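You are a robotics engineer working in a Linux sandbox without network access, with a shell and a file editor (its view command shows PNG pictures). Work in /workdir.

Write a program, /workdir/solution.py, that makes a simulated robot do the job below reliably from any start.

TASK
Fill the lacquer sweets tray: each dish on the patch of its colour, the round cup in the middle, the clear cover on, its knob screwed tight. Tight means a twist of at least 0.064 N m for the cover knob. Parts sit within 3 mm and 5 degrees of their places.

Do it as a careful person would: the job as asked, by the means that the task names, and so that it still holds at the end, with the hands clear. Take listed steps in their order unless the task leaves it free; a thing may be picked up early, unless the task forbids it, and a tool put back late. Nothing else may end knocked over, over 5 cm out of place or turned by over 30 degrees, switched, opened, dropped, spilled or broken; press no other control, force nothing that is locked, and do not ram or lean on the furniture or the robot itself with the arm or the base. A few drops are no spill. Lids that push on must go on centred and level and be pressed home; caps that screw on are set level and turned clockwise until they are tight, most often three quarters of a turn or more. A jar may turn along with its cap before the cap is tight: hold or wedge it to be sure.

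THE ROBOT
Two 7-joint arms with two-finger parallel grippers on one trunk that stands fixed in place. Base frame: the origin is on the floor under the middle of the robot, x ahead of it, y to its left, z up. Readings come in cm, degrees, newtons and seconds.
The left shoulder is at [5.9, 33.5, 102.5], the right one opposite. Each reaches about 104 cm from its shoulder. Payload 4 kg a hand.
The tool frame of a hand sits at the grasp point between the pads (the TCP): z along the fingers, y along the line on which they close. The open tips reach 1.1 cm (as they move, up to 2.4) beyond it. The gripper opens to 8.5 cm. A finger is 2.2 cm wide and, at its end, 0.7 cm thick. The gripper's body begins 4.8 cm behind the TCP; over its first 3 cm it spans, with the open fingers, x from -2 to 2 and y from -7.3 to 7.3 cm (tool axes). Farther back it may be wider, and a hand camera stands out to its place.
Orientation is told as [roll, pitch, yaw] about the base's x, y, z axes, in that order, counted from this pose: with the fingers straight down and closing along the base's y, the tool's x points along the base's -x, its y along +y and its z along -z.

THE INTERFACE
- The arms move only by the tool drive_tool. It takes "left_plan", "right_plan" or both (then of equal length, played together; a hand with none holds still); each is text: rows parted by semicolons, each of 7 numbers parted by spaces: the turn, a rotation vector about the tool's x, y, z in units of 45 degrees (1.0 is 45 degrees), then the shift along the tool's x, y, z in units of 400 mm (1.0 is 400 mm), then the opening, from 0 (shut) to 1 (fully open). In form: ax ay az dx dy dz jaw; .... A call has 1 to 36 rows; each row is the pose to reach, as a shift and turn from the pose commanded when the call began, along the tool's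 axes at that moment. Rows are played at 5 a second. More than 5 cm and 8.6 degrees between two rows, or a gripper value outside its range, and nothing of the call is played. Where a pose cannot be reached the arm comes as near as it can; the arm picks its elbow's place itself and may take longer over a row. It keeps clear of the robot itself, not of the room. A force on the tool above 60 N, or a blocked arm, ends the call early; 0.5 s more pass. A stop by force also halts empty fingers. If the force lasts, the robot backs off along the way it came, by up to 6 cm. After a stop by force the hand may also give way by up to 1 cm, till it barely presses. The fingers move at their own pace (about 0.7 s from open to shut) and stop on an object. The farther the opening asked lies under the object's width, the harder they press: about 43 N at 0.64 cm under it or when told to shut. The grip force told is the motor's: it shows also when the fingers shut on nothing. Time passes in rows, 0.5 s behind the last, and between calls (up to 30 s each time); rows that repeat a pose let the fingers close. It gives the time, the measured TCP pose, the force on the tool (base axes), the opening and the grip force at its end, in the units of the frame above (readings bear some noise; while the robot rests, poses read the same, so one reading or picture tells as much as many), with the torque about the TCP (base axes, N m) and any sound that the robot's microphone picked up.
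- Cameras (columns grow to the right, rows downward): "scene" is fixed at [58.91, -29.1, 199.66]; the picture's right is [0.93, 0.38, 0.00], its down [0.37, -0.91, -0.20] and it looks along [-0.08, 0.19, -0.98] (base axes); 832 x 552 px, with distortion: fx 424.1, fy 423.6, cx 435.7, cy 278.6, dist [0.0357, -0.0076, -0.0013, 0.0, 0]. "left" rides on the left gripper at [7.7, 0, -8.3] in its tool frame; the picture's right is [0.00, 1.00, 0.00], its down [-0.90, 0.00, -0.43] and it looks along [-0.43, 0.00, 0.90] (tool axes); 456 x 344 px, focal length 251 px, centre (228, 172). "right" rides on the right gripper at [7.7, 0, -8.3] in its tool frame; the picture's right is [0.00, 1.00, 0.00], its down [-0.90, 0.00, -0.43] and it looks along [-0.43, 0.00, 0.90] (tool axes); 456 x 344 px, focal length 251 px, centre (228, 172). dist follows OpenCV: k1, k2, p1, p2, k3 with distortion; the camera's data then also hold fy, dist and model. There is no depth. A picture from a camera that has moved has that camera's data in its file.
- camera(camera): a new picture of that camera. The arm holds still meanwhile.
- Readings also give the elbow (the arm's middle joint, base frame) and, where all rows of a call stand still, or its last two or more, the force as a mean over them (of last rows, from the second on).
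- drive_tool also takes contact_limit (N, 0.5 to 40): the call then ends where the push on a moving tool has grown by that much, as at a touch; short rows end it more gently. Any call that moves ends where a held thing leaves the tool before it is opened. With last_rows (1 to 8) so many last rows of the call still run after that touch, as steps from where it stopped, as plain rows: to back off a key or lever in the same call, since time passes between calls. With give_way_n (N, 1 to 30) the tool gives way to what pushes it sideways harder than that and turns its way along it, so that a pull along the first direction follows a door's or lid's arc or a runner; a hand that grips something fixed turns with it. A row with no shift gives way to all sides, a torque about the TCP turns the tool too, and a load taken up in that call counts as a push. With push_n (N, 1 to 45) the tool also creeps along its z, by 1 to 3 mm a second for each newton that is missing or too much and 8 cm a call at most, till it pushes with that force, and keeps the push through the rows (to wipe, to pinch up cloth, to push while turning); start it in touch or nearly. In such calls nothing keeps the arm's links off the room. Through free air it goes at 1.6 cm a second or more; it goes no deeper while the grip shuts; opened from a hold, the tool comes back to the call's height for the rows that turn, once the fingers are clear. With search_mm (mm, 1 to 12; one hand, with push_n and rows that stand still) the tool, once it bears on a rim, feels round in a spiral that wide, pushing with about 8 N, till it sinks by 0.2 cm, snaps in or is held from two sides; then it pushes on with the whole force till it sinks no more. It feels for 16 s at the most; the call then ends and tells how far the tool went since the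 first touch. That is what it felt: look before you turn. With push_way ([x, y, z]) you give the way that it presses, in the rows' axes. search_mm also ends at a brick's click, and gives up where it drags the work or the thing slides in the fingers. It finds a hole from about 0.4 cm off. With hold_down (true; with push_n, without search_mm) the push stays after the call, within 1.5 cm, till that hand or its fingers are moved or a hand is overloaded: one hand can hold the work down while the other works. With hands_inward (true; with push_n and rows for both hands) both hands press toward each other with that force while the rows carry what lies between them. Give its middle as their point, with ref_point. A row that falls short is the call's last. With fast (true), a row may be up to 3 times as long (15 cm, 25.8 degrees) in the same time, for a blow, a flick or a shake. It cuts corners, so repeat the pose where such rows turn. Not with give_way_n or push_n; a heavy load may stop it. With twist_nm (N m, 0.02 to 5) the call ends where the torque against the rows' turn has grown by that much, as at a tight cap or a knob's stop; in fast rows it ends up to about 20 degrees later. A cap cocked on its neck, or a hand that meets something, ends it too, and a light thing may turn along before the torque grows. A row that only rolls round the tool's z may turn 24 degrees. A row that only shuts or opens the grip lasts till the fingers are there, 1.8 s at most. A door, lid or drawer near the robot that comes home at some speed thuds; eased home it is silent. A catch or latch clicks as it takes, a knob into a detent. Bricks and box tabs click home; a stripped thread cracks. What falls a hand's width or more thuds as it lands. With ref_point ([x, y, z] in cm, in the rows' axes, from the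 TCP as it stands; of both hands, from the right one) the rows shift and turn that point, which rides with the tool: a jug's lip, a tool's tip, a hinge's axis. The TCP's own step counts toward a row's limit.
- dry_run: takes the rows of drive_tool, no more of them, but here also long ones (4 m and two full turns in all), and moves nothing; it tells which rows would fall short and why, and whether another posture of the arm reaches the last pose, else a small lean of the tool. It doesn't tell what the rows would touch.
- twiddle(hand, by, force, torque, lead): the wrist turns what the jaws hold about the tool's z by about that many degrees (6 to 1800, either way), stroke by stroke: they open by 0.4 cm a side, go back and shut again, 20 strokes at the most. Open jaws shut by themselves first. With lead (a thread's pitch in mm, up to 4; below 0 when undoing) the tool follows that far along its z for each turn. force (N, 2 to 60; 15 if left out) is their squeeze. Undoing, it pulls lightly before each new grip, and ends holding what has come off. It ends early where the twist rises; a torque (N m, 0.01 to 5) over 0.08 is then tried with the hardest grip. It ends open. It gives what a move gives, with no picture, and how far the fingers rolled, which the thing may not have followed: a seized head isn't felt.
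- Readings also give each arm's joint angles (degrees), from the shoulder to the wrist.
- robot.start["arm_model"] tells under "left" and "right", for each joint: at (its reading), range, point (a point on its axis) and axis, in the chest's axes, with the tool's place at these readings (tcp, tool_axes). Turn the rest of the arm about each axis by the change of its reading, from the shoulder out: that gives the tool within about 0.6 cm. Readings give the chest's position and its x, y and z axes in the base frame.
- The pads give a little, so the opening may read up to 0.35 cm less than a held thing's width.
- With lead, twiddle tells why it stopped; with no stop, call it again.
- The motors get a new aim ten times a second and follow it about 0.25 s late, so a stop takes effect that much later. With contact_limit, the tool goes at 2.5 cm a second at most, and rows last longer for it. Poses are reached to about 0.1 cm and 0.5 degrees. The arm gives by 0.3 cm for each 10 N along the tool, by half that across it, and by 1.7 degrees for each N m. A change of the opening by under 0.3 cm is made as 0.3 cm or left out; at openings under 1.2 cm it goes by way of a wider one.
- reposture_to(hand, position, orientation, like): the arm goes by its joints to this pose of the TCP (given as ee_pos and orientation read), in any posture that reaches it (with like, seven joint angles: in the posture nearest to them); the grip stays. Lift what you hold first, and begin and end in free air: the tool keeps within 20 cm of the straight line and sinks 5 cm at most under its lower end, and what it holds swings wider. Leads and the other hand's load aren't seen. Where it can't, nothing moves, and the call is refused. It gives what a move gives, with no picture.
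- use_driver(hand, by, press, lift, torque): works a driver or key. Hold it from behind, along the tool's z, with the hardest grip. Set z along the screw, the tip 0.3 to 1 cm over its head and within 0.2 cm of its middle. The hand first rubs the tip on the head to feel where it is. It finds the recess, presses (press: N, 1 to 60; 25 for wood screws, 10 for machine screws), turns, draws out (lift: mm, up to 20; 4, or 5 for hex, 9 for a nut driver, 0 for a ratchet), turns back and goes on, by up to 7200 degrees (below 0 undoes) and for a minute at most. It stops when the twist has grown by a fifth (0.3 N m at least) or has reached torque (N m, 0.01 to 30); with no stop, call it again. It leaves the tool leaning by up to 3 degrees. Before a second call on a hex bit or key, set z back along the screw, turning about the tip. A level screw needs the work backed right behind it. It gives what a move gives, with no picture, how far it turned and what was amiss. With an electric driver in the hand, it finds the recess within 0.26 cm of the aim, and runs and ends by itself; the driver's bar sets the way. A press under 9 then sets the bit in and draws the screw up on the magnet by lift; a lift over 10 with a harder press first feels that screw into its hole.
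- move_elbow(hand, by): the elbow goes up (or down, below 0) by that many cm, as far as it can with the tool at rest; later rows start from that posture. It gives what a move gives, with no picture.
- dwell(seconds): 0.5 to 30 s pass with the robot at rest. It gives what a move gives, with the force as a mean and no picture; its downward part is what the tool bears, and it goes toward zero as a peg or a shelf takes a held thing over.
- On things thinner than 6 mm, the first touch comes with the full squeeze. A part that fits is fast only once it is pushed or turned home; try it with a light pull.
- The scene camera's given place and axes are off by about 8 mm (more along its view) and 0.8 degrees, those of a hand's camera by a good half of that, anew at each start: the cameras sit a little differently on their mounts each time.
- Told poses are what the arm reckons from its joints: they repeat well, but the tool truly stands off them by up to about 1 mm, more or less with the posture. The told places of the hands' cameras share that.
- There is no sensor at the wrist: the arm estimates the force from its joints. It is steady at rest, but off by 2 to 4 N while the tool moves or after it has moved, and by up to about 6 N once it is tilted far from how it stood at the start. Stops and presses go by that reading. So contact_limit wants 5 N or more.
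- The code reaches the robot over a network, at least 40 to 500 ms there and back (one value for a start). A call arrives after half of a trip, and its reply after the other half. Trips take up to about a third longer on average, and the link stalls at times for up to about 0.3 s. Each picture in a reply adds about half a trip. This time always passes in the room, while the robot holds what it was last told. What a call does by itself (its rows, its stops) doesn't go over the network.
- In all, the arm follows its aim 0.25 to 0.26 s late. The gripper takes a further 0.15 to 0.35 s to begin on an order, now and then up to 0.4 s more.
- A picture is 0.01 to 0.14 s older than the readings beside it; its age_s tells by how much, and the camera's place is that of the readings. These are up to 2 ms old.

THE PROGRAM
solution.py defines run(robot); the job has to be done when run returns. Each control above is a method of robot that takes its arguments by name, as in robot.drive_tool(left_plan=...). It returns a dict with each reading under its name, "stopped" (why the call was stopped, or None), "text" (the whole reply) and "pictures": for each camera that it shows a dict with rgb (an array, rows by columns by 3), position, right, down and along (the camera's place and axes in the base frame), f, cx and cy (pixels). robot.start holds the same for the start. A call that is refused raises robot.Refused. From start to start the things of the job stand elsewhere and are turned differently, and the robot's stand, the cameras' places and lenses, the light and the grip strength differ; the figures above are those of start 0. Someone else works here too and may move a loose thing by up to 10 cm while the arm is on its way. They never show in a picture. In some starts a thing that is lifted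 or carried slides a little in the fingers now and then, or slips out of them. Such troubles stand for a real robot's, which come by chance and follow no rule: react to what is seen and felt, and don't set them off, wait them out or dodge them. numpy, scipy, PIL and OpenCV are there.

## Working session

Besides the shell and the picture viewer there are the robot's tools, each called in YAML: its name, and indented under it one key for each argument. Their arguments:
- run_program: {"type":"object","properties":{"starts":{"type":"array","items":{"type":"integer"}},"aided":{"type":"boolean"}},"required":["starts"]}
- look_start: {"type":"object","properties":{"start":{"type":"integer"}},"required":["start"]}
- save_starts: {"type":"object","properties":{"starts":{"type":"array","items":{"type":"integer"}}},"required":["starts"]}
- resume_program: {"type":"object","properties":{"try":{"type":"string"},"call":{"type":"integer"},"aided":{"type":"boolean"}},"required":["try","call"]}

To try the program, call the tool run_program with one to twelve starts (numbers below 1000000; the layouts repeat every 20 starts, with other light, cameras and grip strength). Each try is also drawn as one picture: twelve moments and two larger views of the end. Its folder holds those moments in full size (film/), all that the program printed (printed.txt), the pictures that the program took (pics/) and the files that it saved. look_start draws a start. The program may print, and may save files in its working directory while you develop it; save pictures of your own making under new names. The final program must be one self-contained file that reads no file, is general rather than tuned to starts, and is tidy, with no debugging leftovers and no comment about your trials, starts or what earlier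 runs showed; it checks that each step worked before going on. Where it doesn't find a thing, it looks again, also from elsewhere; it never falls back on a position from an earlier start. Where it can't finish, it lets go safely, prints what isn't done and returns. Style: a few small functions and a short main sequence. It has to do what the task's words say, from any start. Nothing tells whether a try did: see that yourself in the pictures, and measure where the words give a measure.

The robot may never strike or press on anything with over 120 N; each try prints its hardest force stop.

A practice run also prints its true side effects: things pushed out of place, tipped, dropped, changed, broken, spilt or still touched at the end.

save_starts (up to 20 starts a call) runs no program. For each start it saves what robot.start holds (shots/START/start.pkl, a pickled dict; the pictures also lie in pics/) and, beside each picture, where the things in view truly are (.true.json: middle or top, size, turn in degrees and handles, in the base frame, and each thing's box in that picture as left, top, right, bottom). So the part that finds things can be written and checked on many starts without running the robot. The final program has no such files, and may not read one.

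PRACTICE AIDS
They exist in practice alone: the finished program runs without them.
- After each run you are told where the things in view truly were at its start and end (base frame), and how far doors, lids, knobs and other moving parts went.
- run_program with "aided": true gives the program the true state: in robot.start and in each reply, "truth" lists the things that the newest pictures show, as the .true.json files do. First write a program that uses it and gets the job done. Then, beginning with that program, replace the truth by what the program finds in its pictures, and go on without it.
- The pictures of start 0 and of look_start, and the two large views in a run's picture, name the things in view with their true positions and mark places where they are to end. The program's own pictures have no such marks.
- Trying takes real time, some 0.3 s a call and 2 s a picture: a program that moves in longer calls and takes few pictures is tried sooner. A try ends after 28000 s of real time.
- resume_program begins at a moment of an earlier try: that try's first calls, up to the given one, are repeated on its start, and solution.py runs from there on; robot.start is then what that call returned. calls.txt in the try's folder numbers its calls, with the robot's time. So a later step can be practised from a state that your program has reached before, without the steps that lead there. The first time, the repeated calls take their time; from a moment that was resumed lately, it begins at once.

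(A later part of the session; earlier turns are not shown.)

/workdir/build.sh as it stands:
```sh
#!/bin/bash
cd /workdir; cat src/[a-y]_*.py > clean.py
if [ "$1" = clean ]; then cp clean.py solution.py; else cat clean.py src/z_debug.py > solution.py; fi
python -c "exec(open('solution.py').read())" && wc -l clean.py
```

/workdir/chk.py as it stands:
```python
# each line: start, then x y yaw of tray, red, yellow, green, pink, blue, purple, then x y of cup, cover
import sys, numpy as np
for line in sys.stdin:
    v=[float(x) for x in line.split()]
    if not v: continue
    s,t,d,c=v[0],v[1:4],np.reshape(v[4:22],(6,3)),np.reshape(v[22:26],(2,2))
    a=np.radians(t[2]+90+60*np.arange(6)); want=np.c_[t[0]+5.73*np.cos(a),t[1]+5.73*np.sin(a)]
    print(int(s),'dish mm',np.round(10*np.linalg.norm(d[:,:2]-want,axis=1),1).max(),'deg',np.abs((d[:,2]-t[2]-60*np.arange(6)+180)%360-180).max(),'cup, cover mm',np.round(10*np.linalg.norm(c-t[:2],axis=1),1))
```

run_program:
  starts: [133,134,135,136,137,138,139,140,141,142,143,144]

```text
start 133: the program ran to its end; ended at 802 s after 320 calls; force stops 0; side effects: none; picture: runs/073_start133/film.png
truly, at the start (base frame, cm): lacquer sweets tray middle [58.6, 3.1, 83.0], turned -91.0 degrees; red sweets dish middle [68.3, 25.8, 83.5], turned 102.0 degrees; yellow sweets dish middle [52.9, 45.4, 83.5], turned -58.0 degrees; green sweets dish middle [64.5, -13.7, 83.5], turned 23.0 degrees; pink sweets dish middle [57.4, 23.2, 83.5], turned -65.0 degrees; blue sweets dish middle [68.3, 43.8, 83.5], turned 22.0 degrees; purple sweets dish middle [52.4, -12.5, 83.5], turned 166.0 degrees; round sweets cup middle [57.8, -25.9, 84.2], turned 111.0 degrees; clear tray cover middle [57.8, -42.2, 85.0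], turned -90.0 degrees; cover knob middle [50.4, -22.8, 83.5], turned 157.0 degrees
truly, at the end (base frame, cm): lacquer sweets tray middle [58.6, 3.2, 83.0], turned -91.0 degrees; red sweets dish middle [64.3, 3.1, 84.3], turned -91.0 degrees; yellow sweets dish middle [61.6, 8.0, 84.3], turned -31.0 degrees; green sweets dish middle [55.8, 8.2, 84.3], turned 29.0 degrees; pink sweets dish middle [52.9, 3.4, 84.3], turned 89.0 degrees; blue sweets dish middle [55.7, -1.7, 84.3], turned 149.0 degrees; purple sweets dish middle [61.3, -1.7, 84.3], turned -151.0 degrees; round sweets cup middle [58.6, 3.2, 85.0], turned 142.0 degrees; clear tray cover middle [58.7, 3.2, 85.8], turned -57.0 degrees; cover knob middle [58.7, 3.2, 89.6], turned -160.0 degrees; tea cup middle [78.0, 45.0, 84.1], turned -86.0 degrees
Done: the tray is filled and covered, and the knob bore a twist of 0.34 N m.

start 134: the program ran to its end; ended at 788 s after 347 calls; force stops 0; side effects: none; picture: runs/073_start134/film.png
truly, at the start (base frame, cm): lacquer sweets tray middle [45.0, 8.0, 83.0], turned -90.0 degrees; red sweets dish middle [44.7, 29.3, 83.5], turned -119.0 degrees; yellow sweets dish middle [34.6, 37.1, 83.5], turned 74.0 degrees; green sweets dish middle [48.3, -8.6, 83.5], turned -78.0 degrees; pink sweets dish middle [33.5, 24.0, 83.5], turned -60.0 degrees; blue sweets dish middle [43.6, 46.5, 83.5], turned -3.0 degrees; purple sweets dish middle [38.2, -8.6, 83.5], turned -1.0 degrees; round sweets cup middle [44.7, -20.6, 84.2], turned -92.0 degrees; clear tray cover middle [45.9, -37.4, 85.0], turned 159.0 degrees; cover knob middle [38.0, -18.3, 83.5], turned 113.0 degrees; pestle middle [63.0, 20.0, 90.0], turned -90.0 degrees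; juice glass middle [65.0, 42.0, 86.0], turned -82.0 degrees; tea cup middle [63.0, 50.0, 84.1], turned -86.0 degrees; mint bunch middle [67.2, -12.0, 83.6], turned -90.0 degrees; perilla bunch middle [67.2, -18.5, 83.6], turned -90.0 degrees; stone mortar middle [68.0, 8.0, 86.3], turned -90.0 degrees
truly, at the end (base frame, cm): lacquer sweets tray middle [45.0, 7.8, 83.0], turned -90.0 degrees; red sweets dish middle [50.7, 7.8, 84.3], turned -90.0 degrees; yellow sweets dish middle [47.8, 12.8, 84.3], turned -30.0 degrees; green sweets dish middle [42.2, 12.8, 84.3], turned 31.0 degrees; pink sweets dish middle [39.3, 7.9, 84.3], turned 90.0 degrees; blue sweets dish middle [42.2, 2.9, 84.3], turned 149.0 degrees; purple sweets dish middle [47.8, 2.9, 84.3], turned -150.0 degrees; round sweets cup middle [45.0, 7.8, 85.0], turned -63.0 degrees; clear tray cover middle [45.1, 7.8, 85.8], turned -168.0 degrees; cover knob middle [45.1, 7.8, 89.6], turned -132.0 degrees; lime middle [63.0, -42.0, 84.0], turned -80.0 degrees; juice glass middle [65.0, 42.0, 86.0], turned -82.0 degrees; tea cup middle [63.0, 50.0, 84.1], turned -86.0 degrees; tea cup middle [63.0, 57.0, 84.1], turned -98.0 degrees; sponge middle [65.0, -33.0, 83.6]; pestle middle [63.0, 20.0, 90.0], turned -90.0 degrees
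Trouble: the knob does not take the thread
Done: the tray is filled and covered, and the knob bore a twist of 0.36 N m.

start 135: the program ran to its end; ended at 674 s after 308 calls; force stops 0; side effects: none; picture: runs/073_start135/film.png
truly, at the start (base frame, cm): lacquer sweets tray middle [59.2, 3.6, 83.0], turned -91.0 degrees; red sweets dish middle [61.7, 20.0, 83.5], turned -79.0 degrees; yellow sweets dish middle [61.5, 44.4, 83.5], turned -11.0 degrees; green sweets dish middle [68.7, -13.5, 83.5], turned -133.0 degrees; pink sweets dish middle [51.1, 20.4, 83.5], turned -179.0 degrees; blue sweets dish middle [69.6, 30.9, 83.5], turned -95.0 degrees; purple sweets dish middle [49.7, -22.9, 83.5], turned -18.0 degrees; round sweets cup middle [57.9, -12.6, 84.2], turned -132.0 degrees; clear tray cover middle [54.6, -41.1, 85.0], turned -104.0 degrees; cover knob middle [58.3, -23.9, 83.5], turned 9.0 degrees; pestle middle [78.0, 15.0, 90.0], turned -90.0 degrees
truly, at the end (base frame, cm): lacquer sweets tray middle [59.5, 3.6, 83.0], turned -91.0 degrees; red sweets dish middle [65.2, 3.5, 84.3], turned -91.0 degrees; yellow sweets dish middle [62.5, 8.5, 84.3], turned -31.0 degrees; green sweets dish middle [56.8, 8.6, 84.3], turned 29.0 degrees; pink sweets dish middle [53.8, 3.7, 84.3], turned 89.0 degrees; blue sweets dish middle [56.6, -1.3, 84.3], turned 149.0 degrees; purple sweets dish middle [62.2, -1.4, 84.3], turned -151.0 degrees; round sweets cup middle [59.5, 3.6, 85.0], turned -120.0 degrees; clear tray cover middle [59.6, 3.7, 85.8], turned -58.0 degrees; cover knob middle [59.6, 3.7, 89.6], turned 96.0 degrees; tea cup middle [78.0, 45.0, 84.1], turned -86.0 degrees
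truly, parts that move: citrus press ram slides from 0 (shut) to 70 (open) mm: 0 at the start, 0 to 0 on the way, 0 at the end
Trouble: the yellow dish slipped out of the fingers
Done: the tray is filled and covered, and the knob bore a twist of 0.25 N m.

start 136: the program ran to its end; ended at 665 s after 325 calls; force stops 0; side effects: none; picture: runs/073_start136/film.png
truly, at the start (base frame, cm): lacquer sweets tray middle [48.9, 2.2, 83.0], turned -91.0 degrees; red sweets dish middle [57.8, 21.8, 83.5], turned 23.0 degrees; yellow sweets dish middle [42.9, 32.8, 83.5], turned -54.0 degrees; green sweets dish middle [49.9, -14.8, 83.5], turned 91.0 degrees; pink sweets dish middle [43.4, 21.0, 83.5], turned 96.0 degrees; blue sweets dish middle [54.6, 43.5, 83.5], turned -68.0 degrees; purple sweets dish middle [40.8, -15.2, 83.5], turned 113.0 degrees; round sweets cup middle [59.2, -20.0, 84.2], turned -124.0 degrees; clear tray cover middle [51.7, -38.6, 85.0], turned -11.0 degrees; cover knob middle [48.7, -22.8, 83.5], turned 176.0 degrees; pestle middle [68.0, 15.0, 90.0], turned -90.0 degrees; mint bunch middle [72.3, -17.0, 83.6], turned -90.0 degrees; stone mortar middle [73.0, 3.0, 86.3], turned -90.0 degrees; perilla bunch middle [72.3, -23.5, 83.6], turned -90.0 degrees; juice glass middle [70.0, 37.0, 86.0], turned -82.0 degrees; sponge middle [70.0, -38.0, 83.6]
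truly, at the end (base frame, cm): lacquer sweets tray middle [49.2, 2.1, 83.0], turned -91.0 degrees; red sweets dish middle [54.9, 2.1, 84.3], turned -91.0 degrees; yellow sweets dish middle [52.1, 7.0, 84.3], turned -31.0 degrees; green sweets dish middle [46.4, 7.1, 84.3], turned 29.0 degrees; pink sweets dish middle [43.5, 2.2, 84.3], turned 90.0 degrees; blue sweets dish middle [46.3, -2.8, 84.3], turned 150.0 degrees; purple sweets dish middle [51.9, -2.9, 84.3], turned -150.0 degrees; round sweets cup middle [49.1, 2.1, 85.0], turned -105.0 degrees; clear tray cover middle [49.3, 2.1, 85.8], turned 22.0 degrees; cover knob middle [49.3, 2.1, 89.6], turned -124.0 degrees; tea cup middle [68.0, 45.0, 84.1], turned -86.0 degrees; lime middle [68.0, -47.0, 84.0], turned -80.0 degrees; tea cup middle [68.0, 52.0, 84.1], turned -98.0 degrees; juice glass middle [70.0, 37.0, 86.0], turned -82.0 degrees; sponge middle [70.0, -38.0, 83.6]; measuring cup middle [70.0, 62.0, 85.9], turned -101.0 degrees
Trouble: the red dish slipped out of the fingers
Done: the tray is filled and covered, and the knob bore a twist of 0.45 N m.

start 137: the program ran to its end; ended at 723 s after 312 calls; force stops 0; side effects: none; picture: runs/073_start137/film.png
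truly, at the start (base frame, cm): lacquer sweets tray middle [41.6, 7.7, 83.0], turned -80.0 degrees; red sweets dish middle [52.9, 28.6, 83.5], turned -100.0 degrees; yellow sweets dish middle [37.9, 42.2, 83.5], turned -6.0 degrees; green sweets dish middle [41.1, -17.2, 83.5], turned -132.0 degrees; pink sweets dish middle [38.7, 27.8, 83.5], turned 86.0 degrees; blue sweets dish middle [52.7, 38.1, 83.5], turned -6.0 degrees; purple sweets dish middle [52.0, -9.9, 83.5], turned 107.0 degrees; round sweets cup middle [52.4, -20.5, 84.2], turned -120.0 degrees; clear tray cover middle [45.8, -38.7, 85.0], turned -91.0 degrees; cover knob middle [39.9, -7.8, 83.5], turned 35.0 degrees; pestle middle [63.0, 20.0, 90.0], turned -90.0 degrees; mint bunch middle [67.3, -12.0, 83.6], turned -90.0 degrees; perilla bunch middle [67.3, -18.5, 83.6], turned -90.0 degrees; stone mortar middle [68.0, 8.0, 86.3], turned -90.0 degrees; juice glass middle [65.0, 42.0, 86.0], turned -82.0 degrees; sponge middle [65.0, -33.0, 83.6]
truly, at the end (base frame, cm): lacquer sweets tray middle [41.7, 7.7, 83.0], turned -80.0 degrees; red sweets dish middle [47.3, 8.5, 84.3], turned -81.0 degrees; yellow sweets dish middle [43.8, 13.0, 84.3], turned -21.0 degrees; green sweets dish middle [38.1, 12.1, 84.3], turned 40.0 degrees; pink sweets dish middle [36.2, 6.7, 84.3], turned 100.0 degrees; blue sweets dish middle [39.7, 2.4, 84.3], turned 159.0 degrees; purple sweets dish middle [45.3, 3.3, 84.3], turned -140.0 degrees; round sweets cup middle [41.8, 7.7, 85.0], turned -91.0 degrees; clear tray cover middle [41.8, 7.6, 85.8], turned -52.0 degrees; cover knob middle [41.8, 7.6, 89.6], turned 114.0 degrees; lime middle [63.0, -42.0, 84.0], turned -80.0 degrees; juice glass middle [65.0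, 42.0, 86.0], turned -82.0 degrees; tea cup middle [63.0, 50.0, 84.1], turned -86.0 degrees; tea cup middle [63.0, 57.0, 84.1], turned -98.0 degrees; sponge middle [65.0, -33.0, 83.6]; pestle middle [63.0, 20.0, 90.0], turned -90.0 degrees
Done: the tray is filled and covered, and the knob bore a twist of 0.15 N m.

start 138: the program ran to its end; ended at 786 s after 347 calls; force stops 0; side effects: none; picture: runs/073_start138/film.png
truly, at the start (base frame, cm): lacquer sweets tray middle [60.7, 1.5, 83.0], turned -85.0 degrees; red sweets dish middle [64.8, 22.7, 83.5], turned 51.0 degrees; yellow sweets dish middle [51.5, 38.4, 83.5], turned 119.0 degrees; green sweets dish middle [67.4, -15.0, 83.5], turned -153.0 degrees; pink sweets dish middle [53.2, 25.5, 83.5], turned -179.0 degrees; blue sweets dish middle [64.7, 45.9, 83.5], turned -166.0 degrees; purple sweets dish middle [55.2, -15.9, 83.5], turned 176.0 degrees; round sweets cup middle [54.3, -24.2, 84.2], turned 10.0 degrees; clear tray cover middle [59.7, -42.6, 85.0], turned 74.0 degrees; cover knob middle [48.0, -15.6, 83.5], turned 11.0 degrees; pestle middle [78.0, 15.0, 90.0], turned -90.0 degrees
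truly, at the end (base frame, cm): lacquer sweets tray middle [60.8, 1.4, 83.0], turned -85.0 degrees; red sweets dish middle [66.4, 2.0, 84.3], turned -85.0 degrees; yellow sweets dish middle [63.2, 6.6, 84.3], turned -25.0 degrees; green sweets dish middle [57.5, 6.1, 84.3], turned 35.0 degrees; pink sweets dish middle [55.1, 0.8, 84.3], turned 95.0 degrees; blue sweets dish middle [58.4, -3.8, 84.3], turned 156.0 degrees; purple sweets dish middle [64.1, -3.2, 84.3], turned -145.0 degrees; round sweets cup middle [60.8, 1.4, 85.0], turned 23.0 degrees; clear tray cover middle [60.9, 1.3, 85.8], turned 111.0 degrees; cover knob middle [60.9, 1.3, 89.6], turned 13.0 degrees
truly, parts that move: citrus press ram slides from 0 (shut) to 70 (open) mm: 0 at the start, 0 to 0 on the way, 0 at the end
Trouble: the green dish slipped out of the fingers
Trouble: the green dish slipped out of the fingers
Trouble: the green dish slipped out of the fingers
Trouble: the red dish slipped out of the fingers
Done: the tray is filled and covered, and the knob bore a twist of 0.14 N m.

start 139: the program ran to its end; ended at 624 s after 290 calls; force stops 0; side effects: none; picture: runs/073_start139/film.png
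truly, at the start (base frame, cm): lacquer sweets tray middle [52.4, 13.5, 83.0], turned -87.0 degrees; red sweets dish middle [62.6, 30.8, 83.5], turned 9.0 degrees; yellow sweets dish middle [49.3, 40.1, 83.5], turned 62.0 degrees; green sweets dish middle [58.0, -4.3, 83.5], turned -99.0 degrees; pink sweets dish middle [48.7, 30.0, 83.5], turned 6.0 degrees; blue sweets dish middle [59.2, 54.2, 83.5], turned 161.0 degrees; purple sweets dish middle [47.9, -5.7, 83.5], turned 87.0 degrees; round sweets cup middle [58.8, -14.0, 84.2], turned -80.0 degrees; clear tray cover middle [55.3, -31.6, 85.0], turned 11.0 degrees; cover knob middle [44.5, -15.2, 83.5], turned -10.0 degrees; pestle middle [73.0, 25.0, 90.0], turned -90.0 degrees; juice glass middle [75.0, 47.0, 86.0], turned -82.0 degrees; stone mortar middle [78.0, 13.0, 86.3], turned -90.0 degrees; tea cup middle [73.0, 55.0, 84.1], turned -86.0 degrees
truly, at the end (base frame, cm): lacquer sweets tray middle [52.5, 13.4, 83.0], turned -88.0 degrees; red sweets dish middle [58.1, 13.6, 84.3], turned -88.0 degrees; yellow sweets dish middle [55.2, 18.4, 84.3], turned -28.0 degrees; green sweets dish middle [49.5, 18.2, 84.3], turned 32.0 degrees; pink sweets dish middle [46.7, 13.1, 84.3], turned 92.0 degrees; blue sweets dish middle [49.8, 8.3, 84.3], turned 152.0 degrees; purple sweets dish middle [55.5, 8.5, 84.3], turned -148.0 degrees; round sweets cup middle [52.5, 13.4, 85.0], turned -50.0 degrees; clear tray cover middle [52.5, 13.2, 85.8], turned -17.0 degrees; cover knob middle [52.5, 13.2, 89.6], turned -61.0 degrees; lime middle [73.0, -37.0, 84.0], turned -80.0 degrees; juice glass middle [75.0, 47.0, 86.0], turned -82.0 degrees; tea cup middle [73.0, 55.0, 84.1], turned -86.0 degrees; pestle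 middle [73.0, 25.0, 90.0], turned -90.0 degrees; tea cup middle [73.0, 62.0, 84.1], turned -98.0 degrees
truly, parts that move: citrus press ram slides from 0 (shut) to 70 (open) mm: 0 at the start, 0 to 0 on the way, 0 at the end
Done: the tray is filled and covered, and the knob bore a twist of 0.34 N m.

start 140: the program ran to its end; ended at 663 s after 325 calls; force stops 0; side effects: none; picture: runs/073_start140/film.png
truly, at the start (base frame, cm): lacquer sweets tray middle [61.5, 3.2, 83.0], turned -88.0 degrees; red sweets dish middle [67.2, 20.3, 83.5], turned -109.0 degrees; yellow sweets dish middle [55.3, 46.1, 83.5], turned 177.0 degrees; green sweets dish middle [67.9, -12.9, 83.5], turned -97.0 degrees; pink sweets dish middle [55.6, 20.3, 83.5], turned 97.0 degrees; blue sweets dish middle [68.3, 33.2, 83.5], turned -60.0 degrees; purple sweets dish middle [49.2, -13.5, 83.5], turned 92.0 degrees; round sweets cup middle [60.6, -25.5, 84.2], turned 24.0 degrees; clear tray cover middle [56.8, -44.5, 85.0], turned -140.0 degrees; cover knob middle [56.3, -16.1, 83.5], turned -126.0 degrees; pestle middle [78.0, 15.0, 90.0], turned -90.0 degrees
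truly, at the end (base frame, cm): lacquer sweets tray middle [61.6, 3.1, 83.0], turned -88.0 degrees; red sweets dish middle [67.3, 3.3, 84.3], turned -88.0 degrees; yellow sweets dish middle [64.3, 8.1, 84.3], turned -28.0 degrees; green sweets dish middle [58.5, 7.9, 84.3], turned 32.0 degrees; pink sweets dish middle [55.9, 3.0, 84.3], turned 92.0 degrees; blue sweets dish middle [58.9, -1.9, 84.3], turned 152.0 degrees; purple sweets dish middle [64.5, -1.7, 84.3], turned -148.0 degrees; round sweets cup middle [61.6, 3.1, 85.0], turned 49.0 degrees; clear tray cover middle [61.7, 3.1, 85.8], turned -112.0 degrees; cover knob middle [61.7, 3.1, 89.6], turned -135.0 degrees; lime middle [78.0, -47.0, 84.0], turned -80.0 degrees; tea cup middle [78.0, 45.0, 84.1], turned -86.0 degrees
truly, parts that move: citrus press ram slides from 0 (shut) to 70 (open) mm: 0 at the start, 0 to 0 on the way, 0 at the end
Done: the tray is filled and covered, and the knob bore a twist of 0.36 N m.

start 141: the program ran to its end; ended at 896 s after 356 calls; force stops 0; side effects: none; picture: runs/073_start141/film.png
truly, at the start (base frame, cm): lacquer sweets tray middle [46.0, 6.7, 83.0], turned -89.0 degrees; red sweets dish middle [48.4, 25.6, 83.5], turned -85.0 degrees; yellow sweets dish middle [40.8, 39.7, 83.5], turned 34.0 degrees; green sweets dish middle [50.5, -9.5, 83.5], turned -73.0 degrees; pink sweets dish middle [37.8, 24.5, 83.5], turned 91.0 degrees; blue sweets dish middle [60.7, 32.0, 83.5], turned 0.0 degrees; purple sweets dish middle [39.4, -12.5, 83.5], turned -105.0 degrees; round sweets cup middle [51.6, -20.2, 84.2], turned 159.0 degrees; clear tray cover middle [44.3, -36.8, 85.0], turned 10.0 degrees; cover knob middle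 [37.8, -20.8, 83.5], turned -152.0 degrees; pestle middle [63.0, 20.0, 90.0], turned -90.0 degrees; perilla bunch middle [67.2, -18.5, 83.6], turned -90.0 degrees; mint bunch middle [67.2, -12.0, 83.6], turned -90.0 degrees; sponge middle [65.0, -33.0, 83.6]; stone mortar middle [68.0, 8.0, 86.3], turned -90.0 degrees; lime middle [63.0, -42.0, 84.0], turned -80.0 degrees
truly, at the end (base frame, cm): lacquer sweets tray middle [46.1, 6.7, 83.0], turned -89.0 degrees; red sweets dish middle [51.8, 6.9, 84.3], turned -89.0 degrees; yellow sweets dish middle [48.8, 11.8, 84.3], turned -29.0 degrees; green sweets dish middle [43.2, 11.6, 84.3], turned 32.0 degrees; pink sweets dish middle [40.4, 6.6, 84.3], turned 91.0 degrees; blue sweets dish middle [43.4, 1.7, 84.3], turned 151.0 degrees; purple sweets dish middle [49.0, 1.9, 84.3], turned -148.0 degrees; round sweets cup middle [46.2, 6.8, 85.0], turned -172.0 degrees; clear tray cover middle [46.3, 6.8, 85.8], turned 13.0 degrees; cover knob middle [46.3, 6.8, 89.6], turned -171.0 degrees; lime middle [63.0, -42.0, 84.0], turned -80.0 degrees; juice glass middle [65.0, 42.0, 86.0], turned -82.0 degrees; tea cup middle [63.0, 50.0, 84.1], turned -86.0 degrees; tea cup middle [63.0, 57.0, 84.1], turned -98.0 degrees; sponge middle [65.0, -33.0, 83.6]; pestle middle [63.0, 20.0, 90.0], turned -90.0 degrees
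Trouble: the yellow dish slipped out of the fingers
Trouble: the yellow dish slipped out of the fingers
Trouble: the cup slipped out of the fingers
Trouble: the cover slipped out of the fingers
Done: the tray is filled and covered, and the knob bore a twist of 0.39 N m.

start 142: the program ran to its end; ended at 713 s after 314 calls; force stops 0; side effects: none; picture: runs/073_start142/film.png
truly, at the start (base frame, cm): lacquer sweets tray middle [50.5, -3.9, 83.0], turned -85.0 degrees; red sweets dish middle [58.5, 18.5, 83.5], turned 174.0 degrees; yellow sweets dish middle [42.5, 30.7, 83.5], turned -63.0 degrees; green sweets dish middle [55.1, -20.8, 83.5], turned -91.0 degrees; pink sweets dish middle [47.5, 17.9, 83.5], turned -22.0 degrees; blue sweets dish middle [56.6, 33.3, 83.5], turned 120.0 degrees; purple sweets dish middle [40.5, -22.6, 83.5], turned -137.0 degrees; round sweets cup middle [56.7, -30.6, 84.2], turned -90.0 degrees; clear tray cover middle [46.5, -46.7, 85.0], turned -74.0 degrees; cover knob middle [48.4, -23.1, 83.5], turned -1.0 degrees; sponge middle [70.0, -43.0, 83.6]; perilla bunch middle [72.2, -28.5, 83.6], turned -90.0 degrees; mint bunch middle [72.2, -22.0, 83.6], turned -90.0 degrees; lime middle [68.0, -52.0, 84.0], turned -80.0 degrees; pestle middle [68.0, 10.0, 90.0], turned -90.0 degrees; stone mortar middle [73.0, -2.0, 86.3], turned -90.0 degrees
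truly, at the end (base frame, cm): lacquer sweets tray middle [50.5, -3.5, 83.0], turned -86.0 degrees; red sweets dish middle [56.2, -3.2, 84.3], turned -86.0 degrees; yellow sweets dish middle [53.0, 1.6, 84.3], turned -26.0 degrees; green sweets dish middle [47.3, 1.2, 84.3], turned 34.0 degrees; pink sweets dish middle [44.8, -3.9, 84.3], turned 94.0 degrees; blue sweets dish middle [48.0, -8.6, 84.3], turned 154.0 degrees; purple sweets dish middle [53.7, -8.2, 84.3], turned -145.0 degrees; round sweets cup middle [50.4, -3.5, 85.0], turned -62.0 degrees; clear tray cover middle [50.5, -3.4, 85.8], turned -16.0 degrees; cover knob middle [50.5, -3.4, 89.6], turned 14.0 degrees; tea cup middle [68.0, 47.0, 84.1], turned -98.0 degrees; tea cup middle [68.0, 40.0, 84.1], turned -86.0 degrees; lime middle [68.0, -52.0, 84.0], turned -80.0 degrees; sponge middle [70.0, -43.0, 83.6]; juice glass middle [70.0, 32.0, 86.0], turned -82.0 degrees; kumquat middle [76.0, -52.0, 83.4], turned -93.0 degrees
Done: the tray is filled and covered, and the knob bore a twist of 0.29 N m.

start 143: the program ran to its end; ended at 755 s after 376 calls; force stops 0; side effects: none; picture: runs/073_start143/film.png
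truly, at the start (base frame, cm): lacquer sweets tray middle [48.4, 3.2, 83.0], turned -88.0 degrees; red sweets dish middle [51.2, 20.0, 83.5], turned -106.0 degrees; yellow sweets dish middle [49.4, 41.3, 83.5], turned 156.0 degrees; green sweets dish middle [52.9, -16.6, 83.5], turned -20.0 degrees; pink sweets dish middle [38.2, 19.6, 83.5], turned 60.0 degrees; blue sweets dish middle [53.7, 30.6, 83.5], turned -25.0 degrees; purple sweets dish middle [42.1, -12.6, 83.5], turned -87.0 degrees; round sweets cup middle [33.4, -24.3, 84.2], turned 37.0 degrees; clear tray cover middle [46.0, -42.1, 85.0], turned 19.0 degrees; cover knob middle [46.6, -25.8, 83.5], turned -171.0 degrees; pestle middle [63.0, 15.0, 90.0], turned -90.0 degrees; mint bunch middle [67.2, -17.0, 83.6], turned -90.0 degrees; stone mortar middle [68.0, 3.0, 86.3], turned -90.0 degrees; perilla bunch middle [67.2, -23.5, 83.6], turned -90.0 degrees; juice glass middle [65.0, 37.0, 86.0], turned -82.0 degrees; sponge middle [65.0, -38.0, 83.6]
truly, at the end (base frame, cm): lacquer sweets tray middle [48.5, 3.1, 83.0], turned -88.0 degrees; red sweets dish middle [54.2, 3.3, 84.3], turned -88.0 degrees; yellow sweets dish middle [51.2, 8.1, 84.3], turned -28.0 degrees; green sweets dish middle [45.5, 7.9, 84.3], turned 31.0 degrees; pink sweets dish middle [42.8, 2.8, 84.3], turned 92.0 degrees; blue sweets dish middle [45.7, -1.9, 84.3], turned 151.0 degrees; purple sweets dish middle [51.5, -1.7, 84.3], turned -148.0 degrees; round sweets cup middle [48.5, 3.1, 85.0], turned 59.0 degrees; clear tray cover middle [48.6, 3.1, 85.8], turned 29.0 degrees; cover knob middle [48.6, 3.1, 89.6], turned -93.0 degrees; lime middle [63.0, -47.0, 84.0], turned -80.0 degrees; tea cup middle [63.0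, 45.0, 84.1], turned -86.0 degrees; tea cup middle [63.0, 52.0, 84.1], turned -98.0 degrees; juice glass middle [65.0, 37.0, 86.0], turned -82.0 degrees; sponge middle [65.0, -38.0, 83.6]; kumquat middle [71.0, -47.0, 83.4], turned -93.0 degrees
truly, parts that move: citrus press ram slides from 0 (shut) to 70 (open) mm: 0 at the start, 0 to 0 on the way, 0 at the end
Trouble: the pink dish slipped out of the fingers
Trouble: the fingers did not get round the pink dish
Trouble: the yellow dish slipped out of the fingers
Done: the tray is filled and covered, and the knob bore a twist of 0.28 N m.

start 144: the program ran to its end; ended at 783 s after 343 calls; force stops 0; side effects: none; picture: runs/073_start144/film.png
truly, at the start (base frame, cm): lacquer sweets tray middle [60.7, 12.6, 83.0], turned -89.0 degrees; red sweets dish middle [68.0, 28.5, 83.5], turned -2.0 degrees; yellow sweets dish middle [54.4, 44.2, 83.5], turned 65.0 degrees; green sweets dish middle [69.2, -3.5, 83.5], turned 180.0 degrees; pink sweets dish middle [55.5, 29.5, 83.5], turned 33.0 degrees; blue sweets dish middle [68.8, 41.5, 83.5], turned 131.0 degrees; purple sweets dish middle [54.0, -5.1, 83.5], turned -111.0 degrees; round sweets cup middle [66.9, -12.0, 84.2], turned 136.0 degrees; clear tray cover middle [57.6, -35.0, 85.0], turned 131.0 degrees; cover knob middle [58.2, -14.7, 83.5], turned -75.0 degrees; pestle middle [78.0, 25.0, 90.0], turned -90.0 degrees
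truly, at the end (base frame, cm): lacquer sweets tray middle [60.8, 12.6, 83.0], turned -89.0 degrees; red sweets dish middle [66.5, 12.7, 84.3], turned -89.0 degrees; yellow sweets dish middle [63.5, 17.5, 84.3], turned -29.0 degrees; green sweets dish middle [57.9, 17.5, 84.3], turned 31.0 degrees; pink sweets dish middle [55.1, 12.4, 84.3], turned 92.0 degrees; blue sweets dish middle [58.1, 7.5, 84.3], turned 152.0 degrees; purple sweets dish middle [63.8, 7.7, 84.3], turned -149.0 degrees; round sweets cup middle [60.8, 12.6, 85.0], turned 173.0 degrees; clear tray cover middle [60.9, 12.6, 85.8], turned 158.0 degrees; cover knob middle [60.9, 12.6, 89.6], turned -74.0 degrees
Done: the tray is filled and covered, and the knob bore a twist of 0.33 N m.
```

```bash
cd /workdir && python chk.py <<'E'
133 58.6 3.2 -91 64.3 3.1 -91 61.6 8.0 -31 55.8 8.2 29 52.9 3.4 89 55.7 -1.7 149 61.3 -1.7 -151 58.6 3.2 58.7 3.2
134 45.0 7.8 -90 50.7 7.8 -90 47.8 12.8 -30 42.2 12.8 31 39.3 7.9 90 42.2 2.9 149 47.8 2.9 -150 45.0 7.8 45.1 7.8
135 59.5 3.6 -91 65.2 3.5 -91 62.5 8.5 -31 56.8 8.6 29 53.8 3.7 89 56.6 -1.3 149 62.2 -1.4 -151 59.5 3.6 59.6 3.7
136 49.2 2.1 -91 54.9 2.1 -91 52.1 7.0 -31 46.4 7.1 29 43.5 2.2 90 46.3 -2.8 150 51.9 -2.9 -150 49.1 2.1 49.3 2.1
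137 41.7 7.7 -80 47.3 8.5 -81 43.8 13.0 -21 38.1 12.1 40 36.2 6.7 100 39.7 2.4 159 45.3 3.3 -140 41.8 7.7 41.8 7.6
138 60.8 1.4 -85 66.4 2.0 -85 63.2 6.6 -25 57.5 6.1 35 55.1 0.8 95 58.4 -3.8 156 64.1 -3.2 -145 60.8 1.4 60.9 1.3
139 52.5 13.4 -88 58.1 13.6 -88 55.2 18.4 -28 49.5 18.2 32 46.7 13.1 92 49.8 8.3 152 55.5 8.5 -148 52.5 13.4 52.5 13.2
140 61.6 3.1 -88 67.3 3.3 -88 64.3 8.1 -28 58.5 7.9 32 55.9 3.0 92 58.9 -1.9 152 64.5 -1.7 -148 61.6 3.1 61.7 3.1
141 46.1 6.7 -89 51.8 6.9 -89 48.8 11.8 -29 43.2 11.6 32 40.4 6.6 91 43.4 1.7 151 49.0 1.9 -148 46.2 6.8 46.3 6.8
142 50.5 -3.5 -86 56.2 -3.2 -86 53.0 1.6 -26 47.3 1.2 34 44.8 -3.9 94 48.0 -8.6 154 53.7 -8.2 -145 50.4 -3.5 50.5 -3.4
143 48.5 3.1 -88 54.2 3.3 -88 51.2 8.1 -28 45.5 7.9 31 42.8 2.8 92 45.7 -1.9 151 51.5 -1.7 -148 48.5 3.1 48.6 3.1
144 60.8 12.6 -89 66.5 12.7 -89 63.5 17.5 -29 57.9 17.5 31 55.1 12.4 92 58.1 7.5 152 63.8 7.7 -149 60.8 12.6 60.9 12.6
E
cp solution.py clean_073.py
```

```text
133 dish mm 1.4 deg 0.0 cup, cover mm [0. 1.]
134 dish mm 1.0 deg 1.0 cup, cover mm [0. 1.]
135 dish mm 0.8 deg 0.0 cup, cover mm [0.  1.4]
136 dish mm 1.0 deg 1.0 cup, cover mm [1. 1.]
137 dish mm 2.0 deg 1.0 cup, cover mm [1.  1.4]
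138 dish mm 1.5 deg 1.0 cup, cover mm [0.  1.4]
139 dish mm 1.3 deg 0.0 cup, cover mm [0. 2.]
140 dish mm 1.5 deg 0.0 cup, cover mm [0. 1.]
141 dish mm 1.2 deg 1.0 cup, cover mm [1.4 2.2]
142 dish mm 1.0 deg 1.0 cup, cover mm [1. 1.]
143 dish mm 1.2 deg 1.0 cup, cover mm [0. 1.]
144 dish mm 1.4 deg 1.0 cup, cover mm [0. 1.]
```

View /workdir/runs/073_start141/film.png

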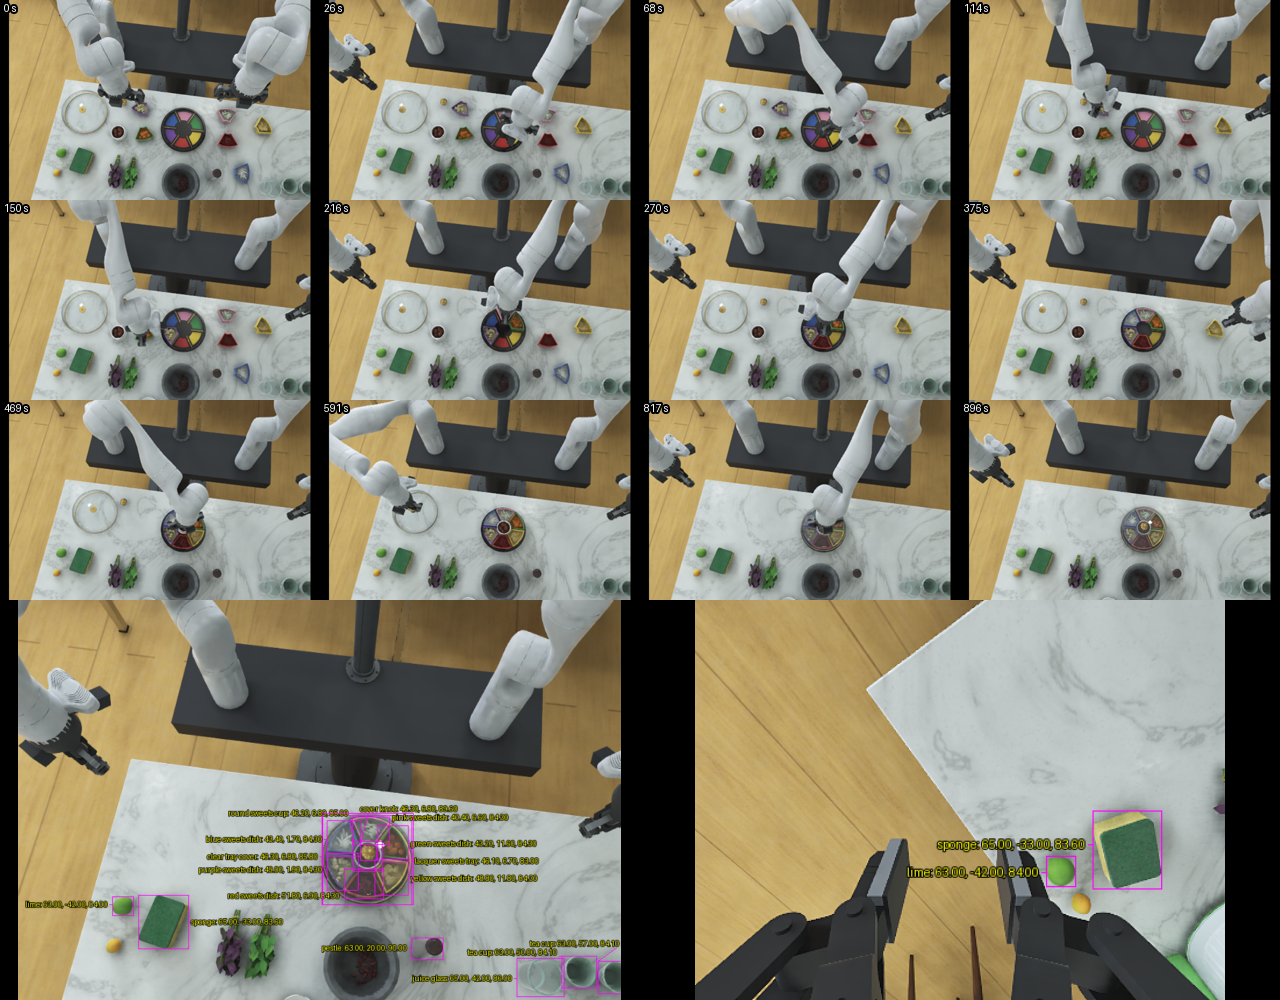

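```bash
cd /workdir && ls runs/073_start134/pics | grep png | tail -32 | tr '\n' ' '; sed -n '195,275p' runs/073_start134/calls.txt | awk '{printf "%s:%s%s ", $1,$2,substr($4,1,1)}'; echo; grep -h "^> screw\|< stroke\|^> close" runs/069_start41[0-3]/debug.txt | awk '{printf "%s ", ($2=="stroke")? substr($3,1,5) : "\n"$2}'
```

```text
175_left.png 178_left.png 185_left.png 189_left.png 198_left.png 201_left.png 207_left.png 212_right.png 219_right.png 223_right.png 229_right.png 231_right.png 234_right.png 242_right.png 247_right.png 251_right.png 255_right.png 260_right.png 265_right.png 273_right.png 275_right.png 282_right.png 289_right.png 294_right.png 323_left.png 326_right.png 336_right.png 339_right.png 345_right.png 347_right.png 352_left.png 391_left.png 195:400.5c 196:404.7d 197:405.0c 198:406.2d 199:409.7d 200:411.9d 201:412.9d 202:414.5d 203:415.8d 204:420.2d 205:420.5c 206:421.8d 207:426.1d 208:427.7d 209:428.0c 210:429.3d 211:433.4d 212:435.1d 213:435.4c 214:436.7d 215:440.9d 216:442.6d 217:442.9c 218:444.2d 219:448.4d 220:450.1d 221:450.4c 222:451.7d 223:455.9d 224:460.1d 225:461.6d 226:461.9c 227:463.2d 228:468.0d 229:470.0d 230:471.4d 231:472.8d 232:474.9d 233:475.2c 234:480.3d 235:480.6c 236:482.3d 237:485.7d 238:487.9d 239:488.9d 240:490.1d 241:494.6d 242:494.9c 243:496.2d 244:501.0d 245:503.8d 246:513.0d 247:514.0d 248:514.4c 249:517.9d 250:519.3d 251:520.7d 252:522.4d 253:522.7c 254:524.0d 255:527.2d 256:532.1d 257:533.1d 258:534.2d 259:536.3d 260:549.7d 261:551.6d 262:557.0d 263:558.0d 264:559.0d 265:561.2d 266:570.4d 267:572.3d 268:577.8d 269:579.0d 270:580.0d 271:582.0d 272:591.3d 273:593.3d 274:594.8d 275:599.6d 

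screw 0.010 -0.03 -0.01 
close 
close 
screw 0.019 0.0 0.009 0.31 0.150 
screw 0.01 0.0 0.0 
close 
close 
screw -0.02 0.020 0.010 0.49 0.16 
screw 0.0 -0.03 0.03 
close 
close 
screw 0.010 0.019 -0.01 0.0 0.37 0.35 
screw 0.0 0.009 0.009 
close 
close 
screw -0.02 -0.02 0.040 0.080 0.41 0.2 
```

```bash
cd /workdir && python - <<'E'
import cv2,numpy as np
ns=[219,229,234,242,247,251,255,260,265,275,289,294]
ims=[]
for n in ns:
    im=cv2.imread(f'runs/073_start134/pics/{n}_right.png'); im=cv2.resize(im,None,fx=.85,fy=.85); cv2.putText(im,str(n),(5,18),0,.6,(0,255,255),2); ims.append(im)
cv2.imwrite('v/s.png',np.vstack([np.hstack(ims[i:i+4]) for i in range(0,12,4)]))
E
```

```text
(no output)
```

View /workdir/v/s.png

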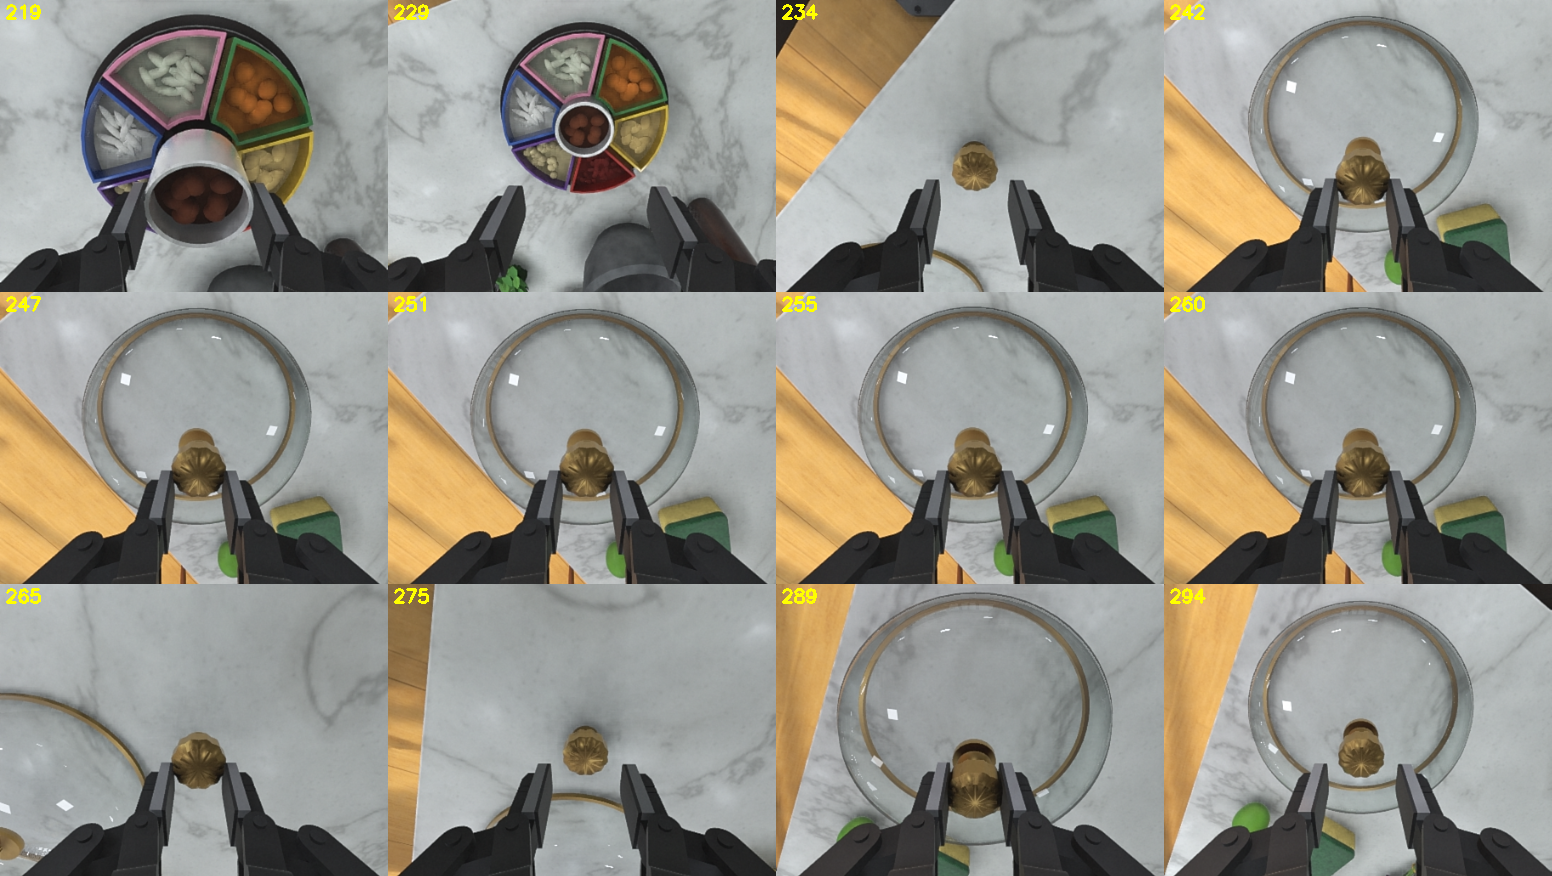

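```bash
cd /workdir && ./build.sh
```

```text
1207 clean.py
```

run_program:
  starts: [134]

```text
start 134: the program ran to its end; ended at 718 s after 309 calls; force stops 0; side effects: none; picture: runs/074_start134/film.png
truly, at the start (base frame, cm): lacquer sweets tray middle [45.0, 8.0, 83.0], turned -90.0 degrees; red sweets dish middle [44.7, 29.3, 83.5], turned -119.0 degrees; yellow sweets dish middle [34.6, 37.1, 83.5], turned 74.0 degrees; green sweets dish middle [48.3, -8.6, 83.5], turned -78.0 degrees; pink sweets dish middle [33.5, 24.0, 83.5], turned -60.0 degrees; blue sweets dish middle [43.6, 46.5, 83.5], turned -3.0 degrees; purple sweets dish middle [38.2, -8.6, 83.5], turned -1.0 degrees; round sweets cup middle [44.7, -20.6, 84.2], turned -92.0 degrees; clear tray cover middle [45.9, -37.4, 85.0], turned 159.0 degrees; cover knob middle [38.0, -18.3, 83.5], turned 113.0 degrees; pestle middle [63.0, 20.0, 90.0], turned -90.0 degrees; juice glass middle [65.0, 42.0, 86.0], turned -82.0 degrees; tea cup middle [63.0, 50.0, 84.1], turned -86.0 degrees; mint bunch middle [67.2, -12.0, 83.6], turned -90.0 degrees; perilla bunch middle [67.2, -18.5, 83.6], turned -90.0 degrees; stone mortar middle [68.0, 8.0, 86.3], turned -90.0 degrees
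truly, at the end (base frame, cm): lacquer sweets tray middle [45.1, 8.0, 83.0], turned -90.0 degrees; red sweets dish middle [50.8, 7.9, 84.3], turned -91.0 degrees; yellow sweets dish middle [47.9, 13.0, 84.3], turned -30.0 degrees; green sweets dish middle [42.3, 13.0, 84.3], turned 29.0 degrees; pink sweets dish middle [39.4, 8.0, 84.3], turned 90.0 degrees; blue sweets dish middle [42.2, 3.1, 84.3], turned 150.0 degrees; purple sweets dish middle [47.8, 3.1, 84.3], turned -150.0 degrees; round sweets cup middle [45.1, 8.0, 85.0], turned -56.0 degrees; clear tray cover middle [45.2, 8.0, 85.8], turned 161.0 degrees; cover knob middle [45.2, 8.0, 89.6], turned 174.0 degrees; lime middle [63.0, -42.0, 84.0], turned -80.0 degrees; juice glass middle [65.0, 42.0, 86.0], turned -82.0 degrees; tea cup middle [63.0, 50.0, 84.1], turned -86.0 degrees; tea cup middle [63.0, 57.0, 84.1], turned -98.0 degrees; sponge middle [65.0, -33.0, 83.6]; pestle middle [63.0, 20.0, 90.0], turned -90.0 degrees
Trouble: the blue dish slipped out of the fingers
Done: the tray is filled and covered, and the knob bore a twist of 0.41 N m.
```

```bash
cd /workdir && sed -n '/> start_knob/,/> screw/p' runs/074_start134/debug.txt | grep -v "knob73\|knob90\|knob180" | sed 's/ j \[[^]]*\]//' | cut -c1-165 | head -60
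```

```text
> start_knob  knob
> pick  right knob
  195 t411.4 r n15 (38.05,-18.36,88.88 y-90.0 t0.1) w115 jaw 3.96 0.1 F[-0.5, -0.2, 0.8] Tz -0.08   
  196 LOOK right
     search knob0 (37.99,-18.30,82.00 y0.0 t0.0) 0.96
  197 t413.0 r n1 (38.05,-18.35,88.87 y-90.0 t0.1) w115 jaw 3.96 0.1 F[-0.5, -0.3, 0.9] Tz -0.09   
  198 t416.5 r n13 (38.01,-18.31,85.22 y-90.0 t0.1) w116 jaw 3.96 0.2 F[-0.5, -0.9, -0.2] Tz -0.26 {'contact_limit': 7}  
  199 t418.6 r n1 (38.02,-18.31,85.26 y-90.0 t0.1) w116 jaw 2.96 40.9 F[-0.5, -0.8, -0.2] Tz -0.26   
  200 t419.6 r n1 (38.07,-18.31,86.81 y-90.0 t0.1) w115 jaw 2.96 40.4 F[-1.8, -0.2, 0.0] Tz -0.27   
> set_on  right cover  
  201 t420.9 r n2 (38.04,-18.32,89.22 y-90.0 t0.1) w115 jaw 2.96 40.9 F[0.0, -1.6, -0.8] Tz -0.08   
  202 t425.7 r n20 (45.94,-37.40,94.07 y-51.4 t0.4) w46 jaw 2.96 41.5 F[0.2, 0.0, 0.8] Tz -0.16   
  203 t427.3 r n4 (45.94,-37.36,94.06 y-30.4 t0.1) w25 jaw 2.96 41.3 F[0.6, -0.6, 0.1] Tz -0.19   
  204 LOOK right
     hold (-0.01,-0.02,-3.26 y90.0 t0.1) -> (0.02,0.04,-3.23 y90.0 t0.1) [-0. -0.  0.]
     search cover0 (45.92,-37.45,82.00 y0.0 t0.0) 0.99
> lower right 
  205 t429.0 r n1 (45.92,-37.45,94.06 y-30.5 t0.1) w25 jaw 2.96 41.2 F[0.9, -0.4, 0.1] Tz -0.21   
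  206 t433.8 r n20 (45.88,-37.47,91.72 y-30.5 t0.1) w25 jaw 2.96 41.2 F[0.8, -0.7, -1.2] Tz -0.27 {'contact_limit': 6}  
  207 t436.6 r n10 (45.94,-37.43,91.05 y-30.4 t0.4) w25 jaw 2.96 41.2 F[0.4, -1.6, 0.1] Tz -0.02 {'contact_limit': 6} stopped in row 10 (right hand): the force on th
   < lower 0.001218984879201912
   < set_on 0.001218984879201912
> thread_takes  right
  208 t445.7 r n34 (45.94,-37.45,90.94 y29.8 t0.2) w325 jaw 2.96 40.4 F[-1.7, -1.3, 7.2] Tz -0.27 {'push_n': 8}  
  209 t446.8 r n1 (45.91,-37.40,92.34 y29.8 t0.2) w325 jaw 2.96 41.1 F[-0.6, -0.6, -1.4] Tz -0.12   
  210 LOOK right
     fit cover (45.92,-37.40,83.32 y0.0 t0.1) 0.95
  211 t450.7 r n12 (45.90,-37.53,90.93 y29.8 t0.2) w324 jaw 2.96 40.6 F[-0.9, -0.9, 1.1] Tz -0.11 {'contact_limit': 6} stopped in row 12 (right hand): the force on t
> let_go right
  212 t452.1 r n1 (45.89,-37.53,90.93 y29.8 t0.2) w324 jaw 3.96 0.0 F[-1.0, -0.7, 0.8] Tz -0.12   
  213 t453.6 r n3 (45.90,-37.48,95.98 y29.8 t0.3) w325 jaw 3.96 0.1 F[-0.2, -0.9, 0.3] Tz -0.24   
   < thread_takes True
> screw  cover
```

```bash
cd /workdir && cat runs/073_start134/pics/242_right.json | head -c 600; echo; cat dev.py | head -40
```

```text
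{"position": [39.22, -33.63, 102.37], "right": [0.5127, 0.8586, -0.0021], "down": [0.7745, -0.4614, 0.4327], "along": [0.3705, -0.2235, -0.9015], "f": 251.1, "cx": 228.0, "cy": 172.0, "age_s": 0.128}
import pickle,glob,sys,json
exec(open('/workdir/clean.py').read())
np.set_printoptions(suppress=True,linewidth=200,precision=2)
def load(run): return pickle.load(open(sorted(glob.glob(f'/workdir/runs/{run}*'))[0]+'/log.pkl','rb'))
class FakeRobot:
    def __init__(s,start): s.start=start
def P(p): return 'None' if p is None else f'({p[0,3]:.2f},{p[1,3]:.2f},{p[2,3]:.2f} y{yaw_of(p):.1f} t{tilt_of(p):.1f})'
def state(L,n):
    k=[x for x in L['looks'] if x['n']==n][0]
    t=Table(FakeRobot(L['start']))
    for x in t.things: x.pose,x.rest=k['poses'].get(x.name),k['rests'].get(x.name)
    if 'knob' not in k['poses']: add_knob(t.cover,t.knob); t.things.remove(t.knob)
    t.tray.edges=tray_edges(t.dishes)
    h=t.hands[k['side']=='right']; h.pose,h.width=k['hand'],k['width']
    if 'cameras' in L: h.camera=L['cameras'][k['side']=='right']
    else:
        e=np.eye(4); e[:3]=np.transpose([k['pic'][q] for q in ('right','down','along','position')]); h.camera=inv(h.pose)@frame(e[:3,3],turn_of(e))@L['mounts'][k['side']=='right']
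    return t,View(k['pic'],h),k
def overlay(v,k,items,z=3,crop=None):
    im=cv2.resize(k['pic']['rgb'][...,::-1].copy(),None,fx=z,fy=z,interpolation=cv2.INTER_CUBIC)
    for thing,pose,H in items:
        e=moved(thing.seen_from(apply(inv(pose),v.eye[:3,3])),pose); f,s=shows(e,v,H); e2=only(e,s)
        if not s.any(): continue
        sp,nm,ok=match(e2,v,2.); pr=v.project(e2.at); d=np.abs(((pr-sp)*nm).sum(1))
        pix=v.focal/norm(pose[:3,3]-v.eye[:3,3])
        for p,o,dd in zip(pr,ok,d): cv2.circle(im,tuple((((p+.5)*z-.5)*4).round().astype(int)),5,(0,255,0) if o and dd<max(.9,.07*pix) else (0,200,255) if o else (0,0,255),-1,cv2.LINE_AA,2)
    if crop: im=im[crop[1]*z:crop[3]*z,crop[0]*z:crop[2]*z]
    return im
```

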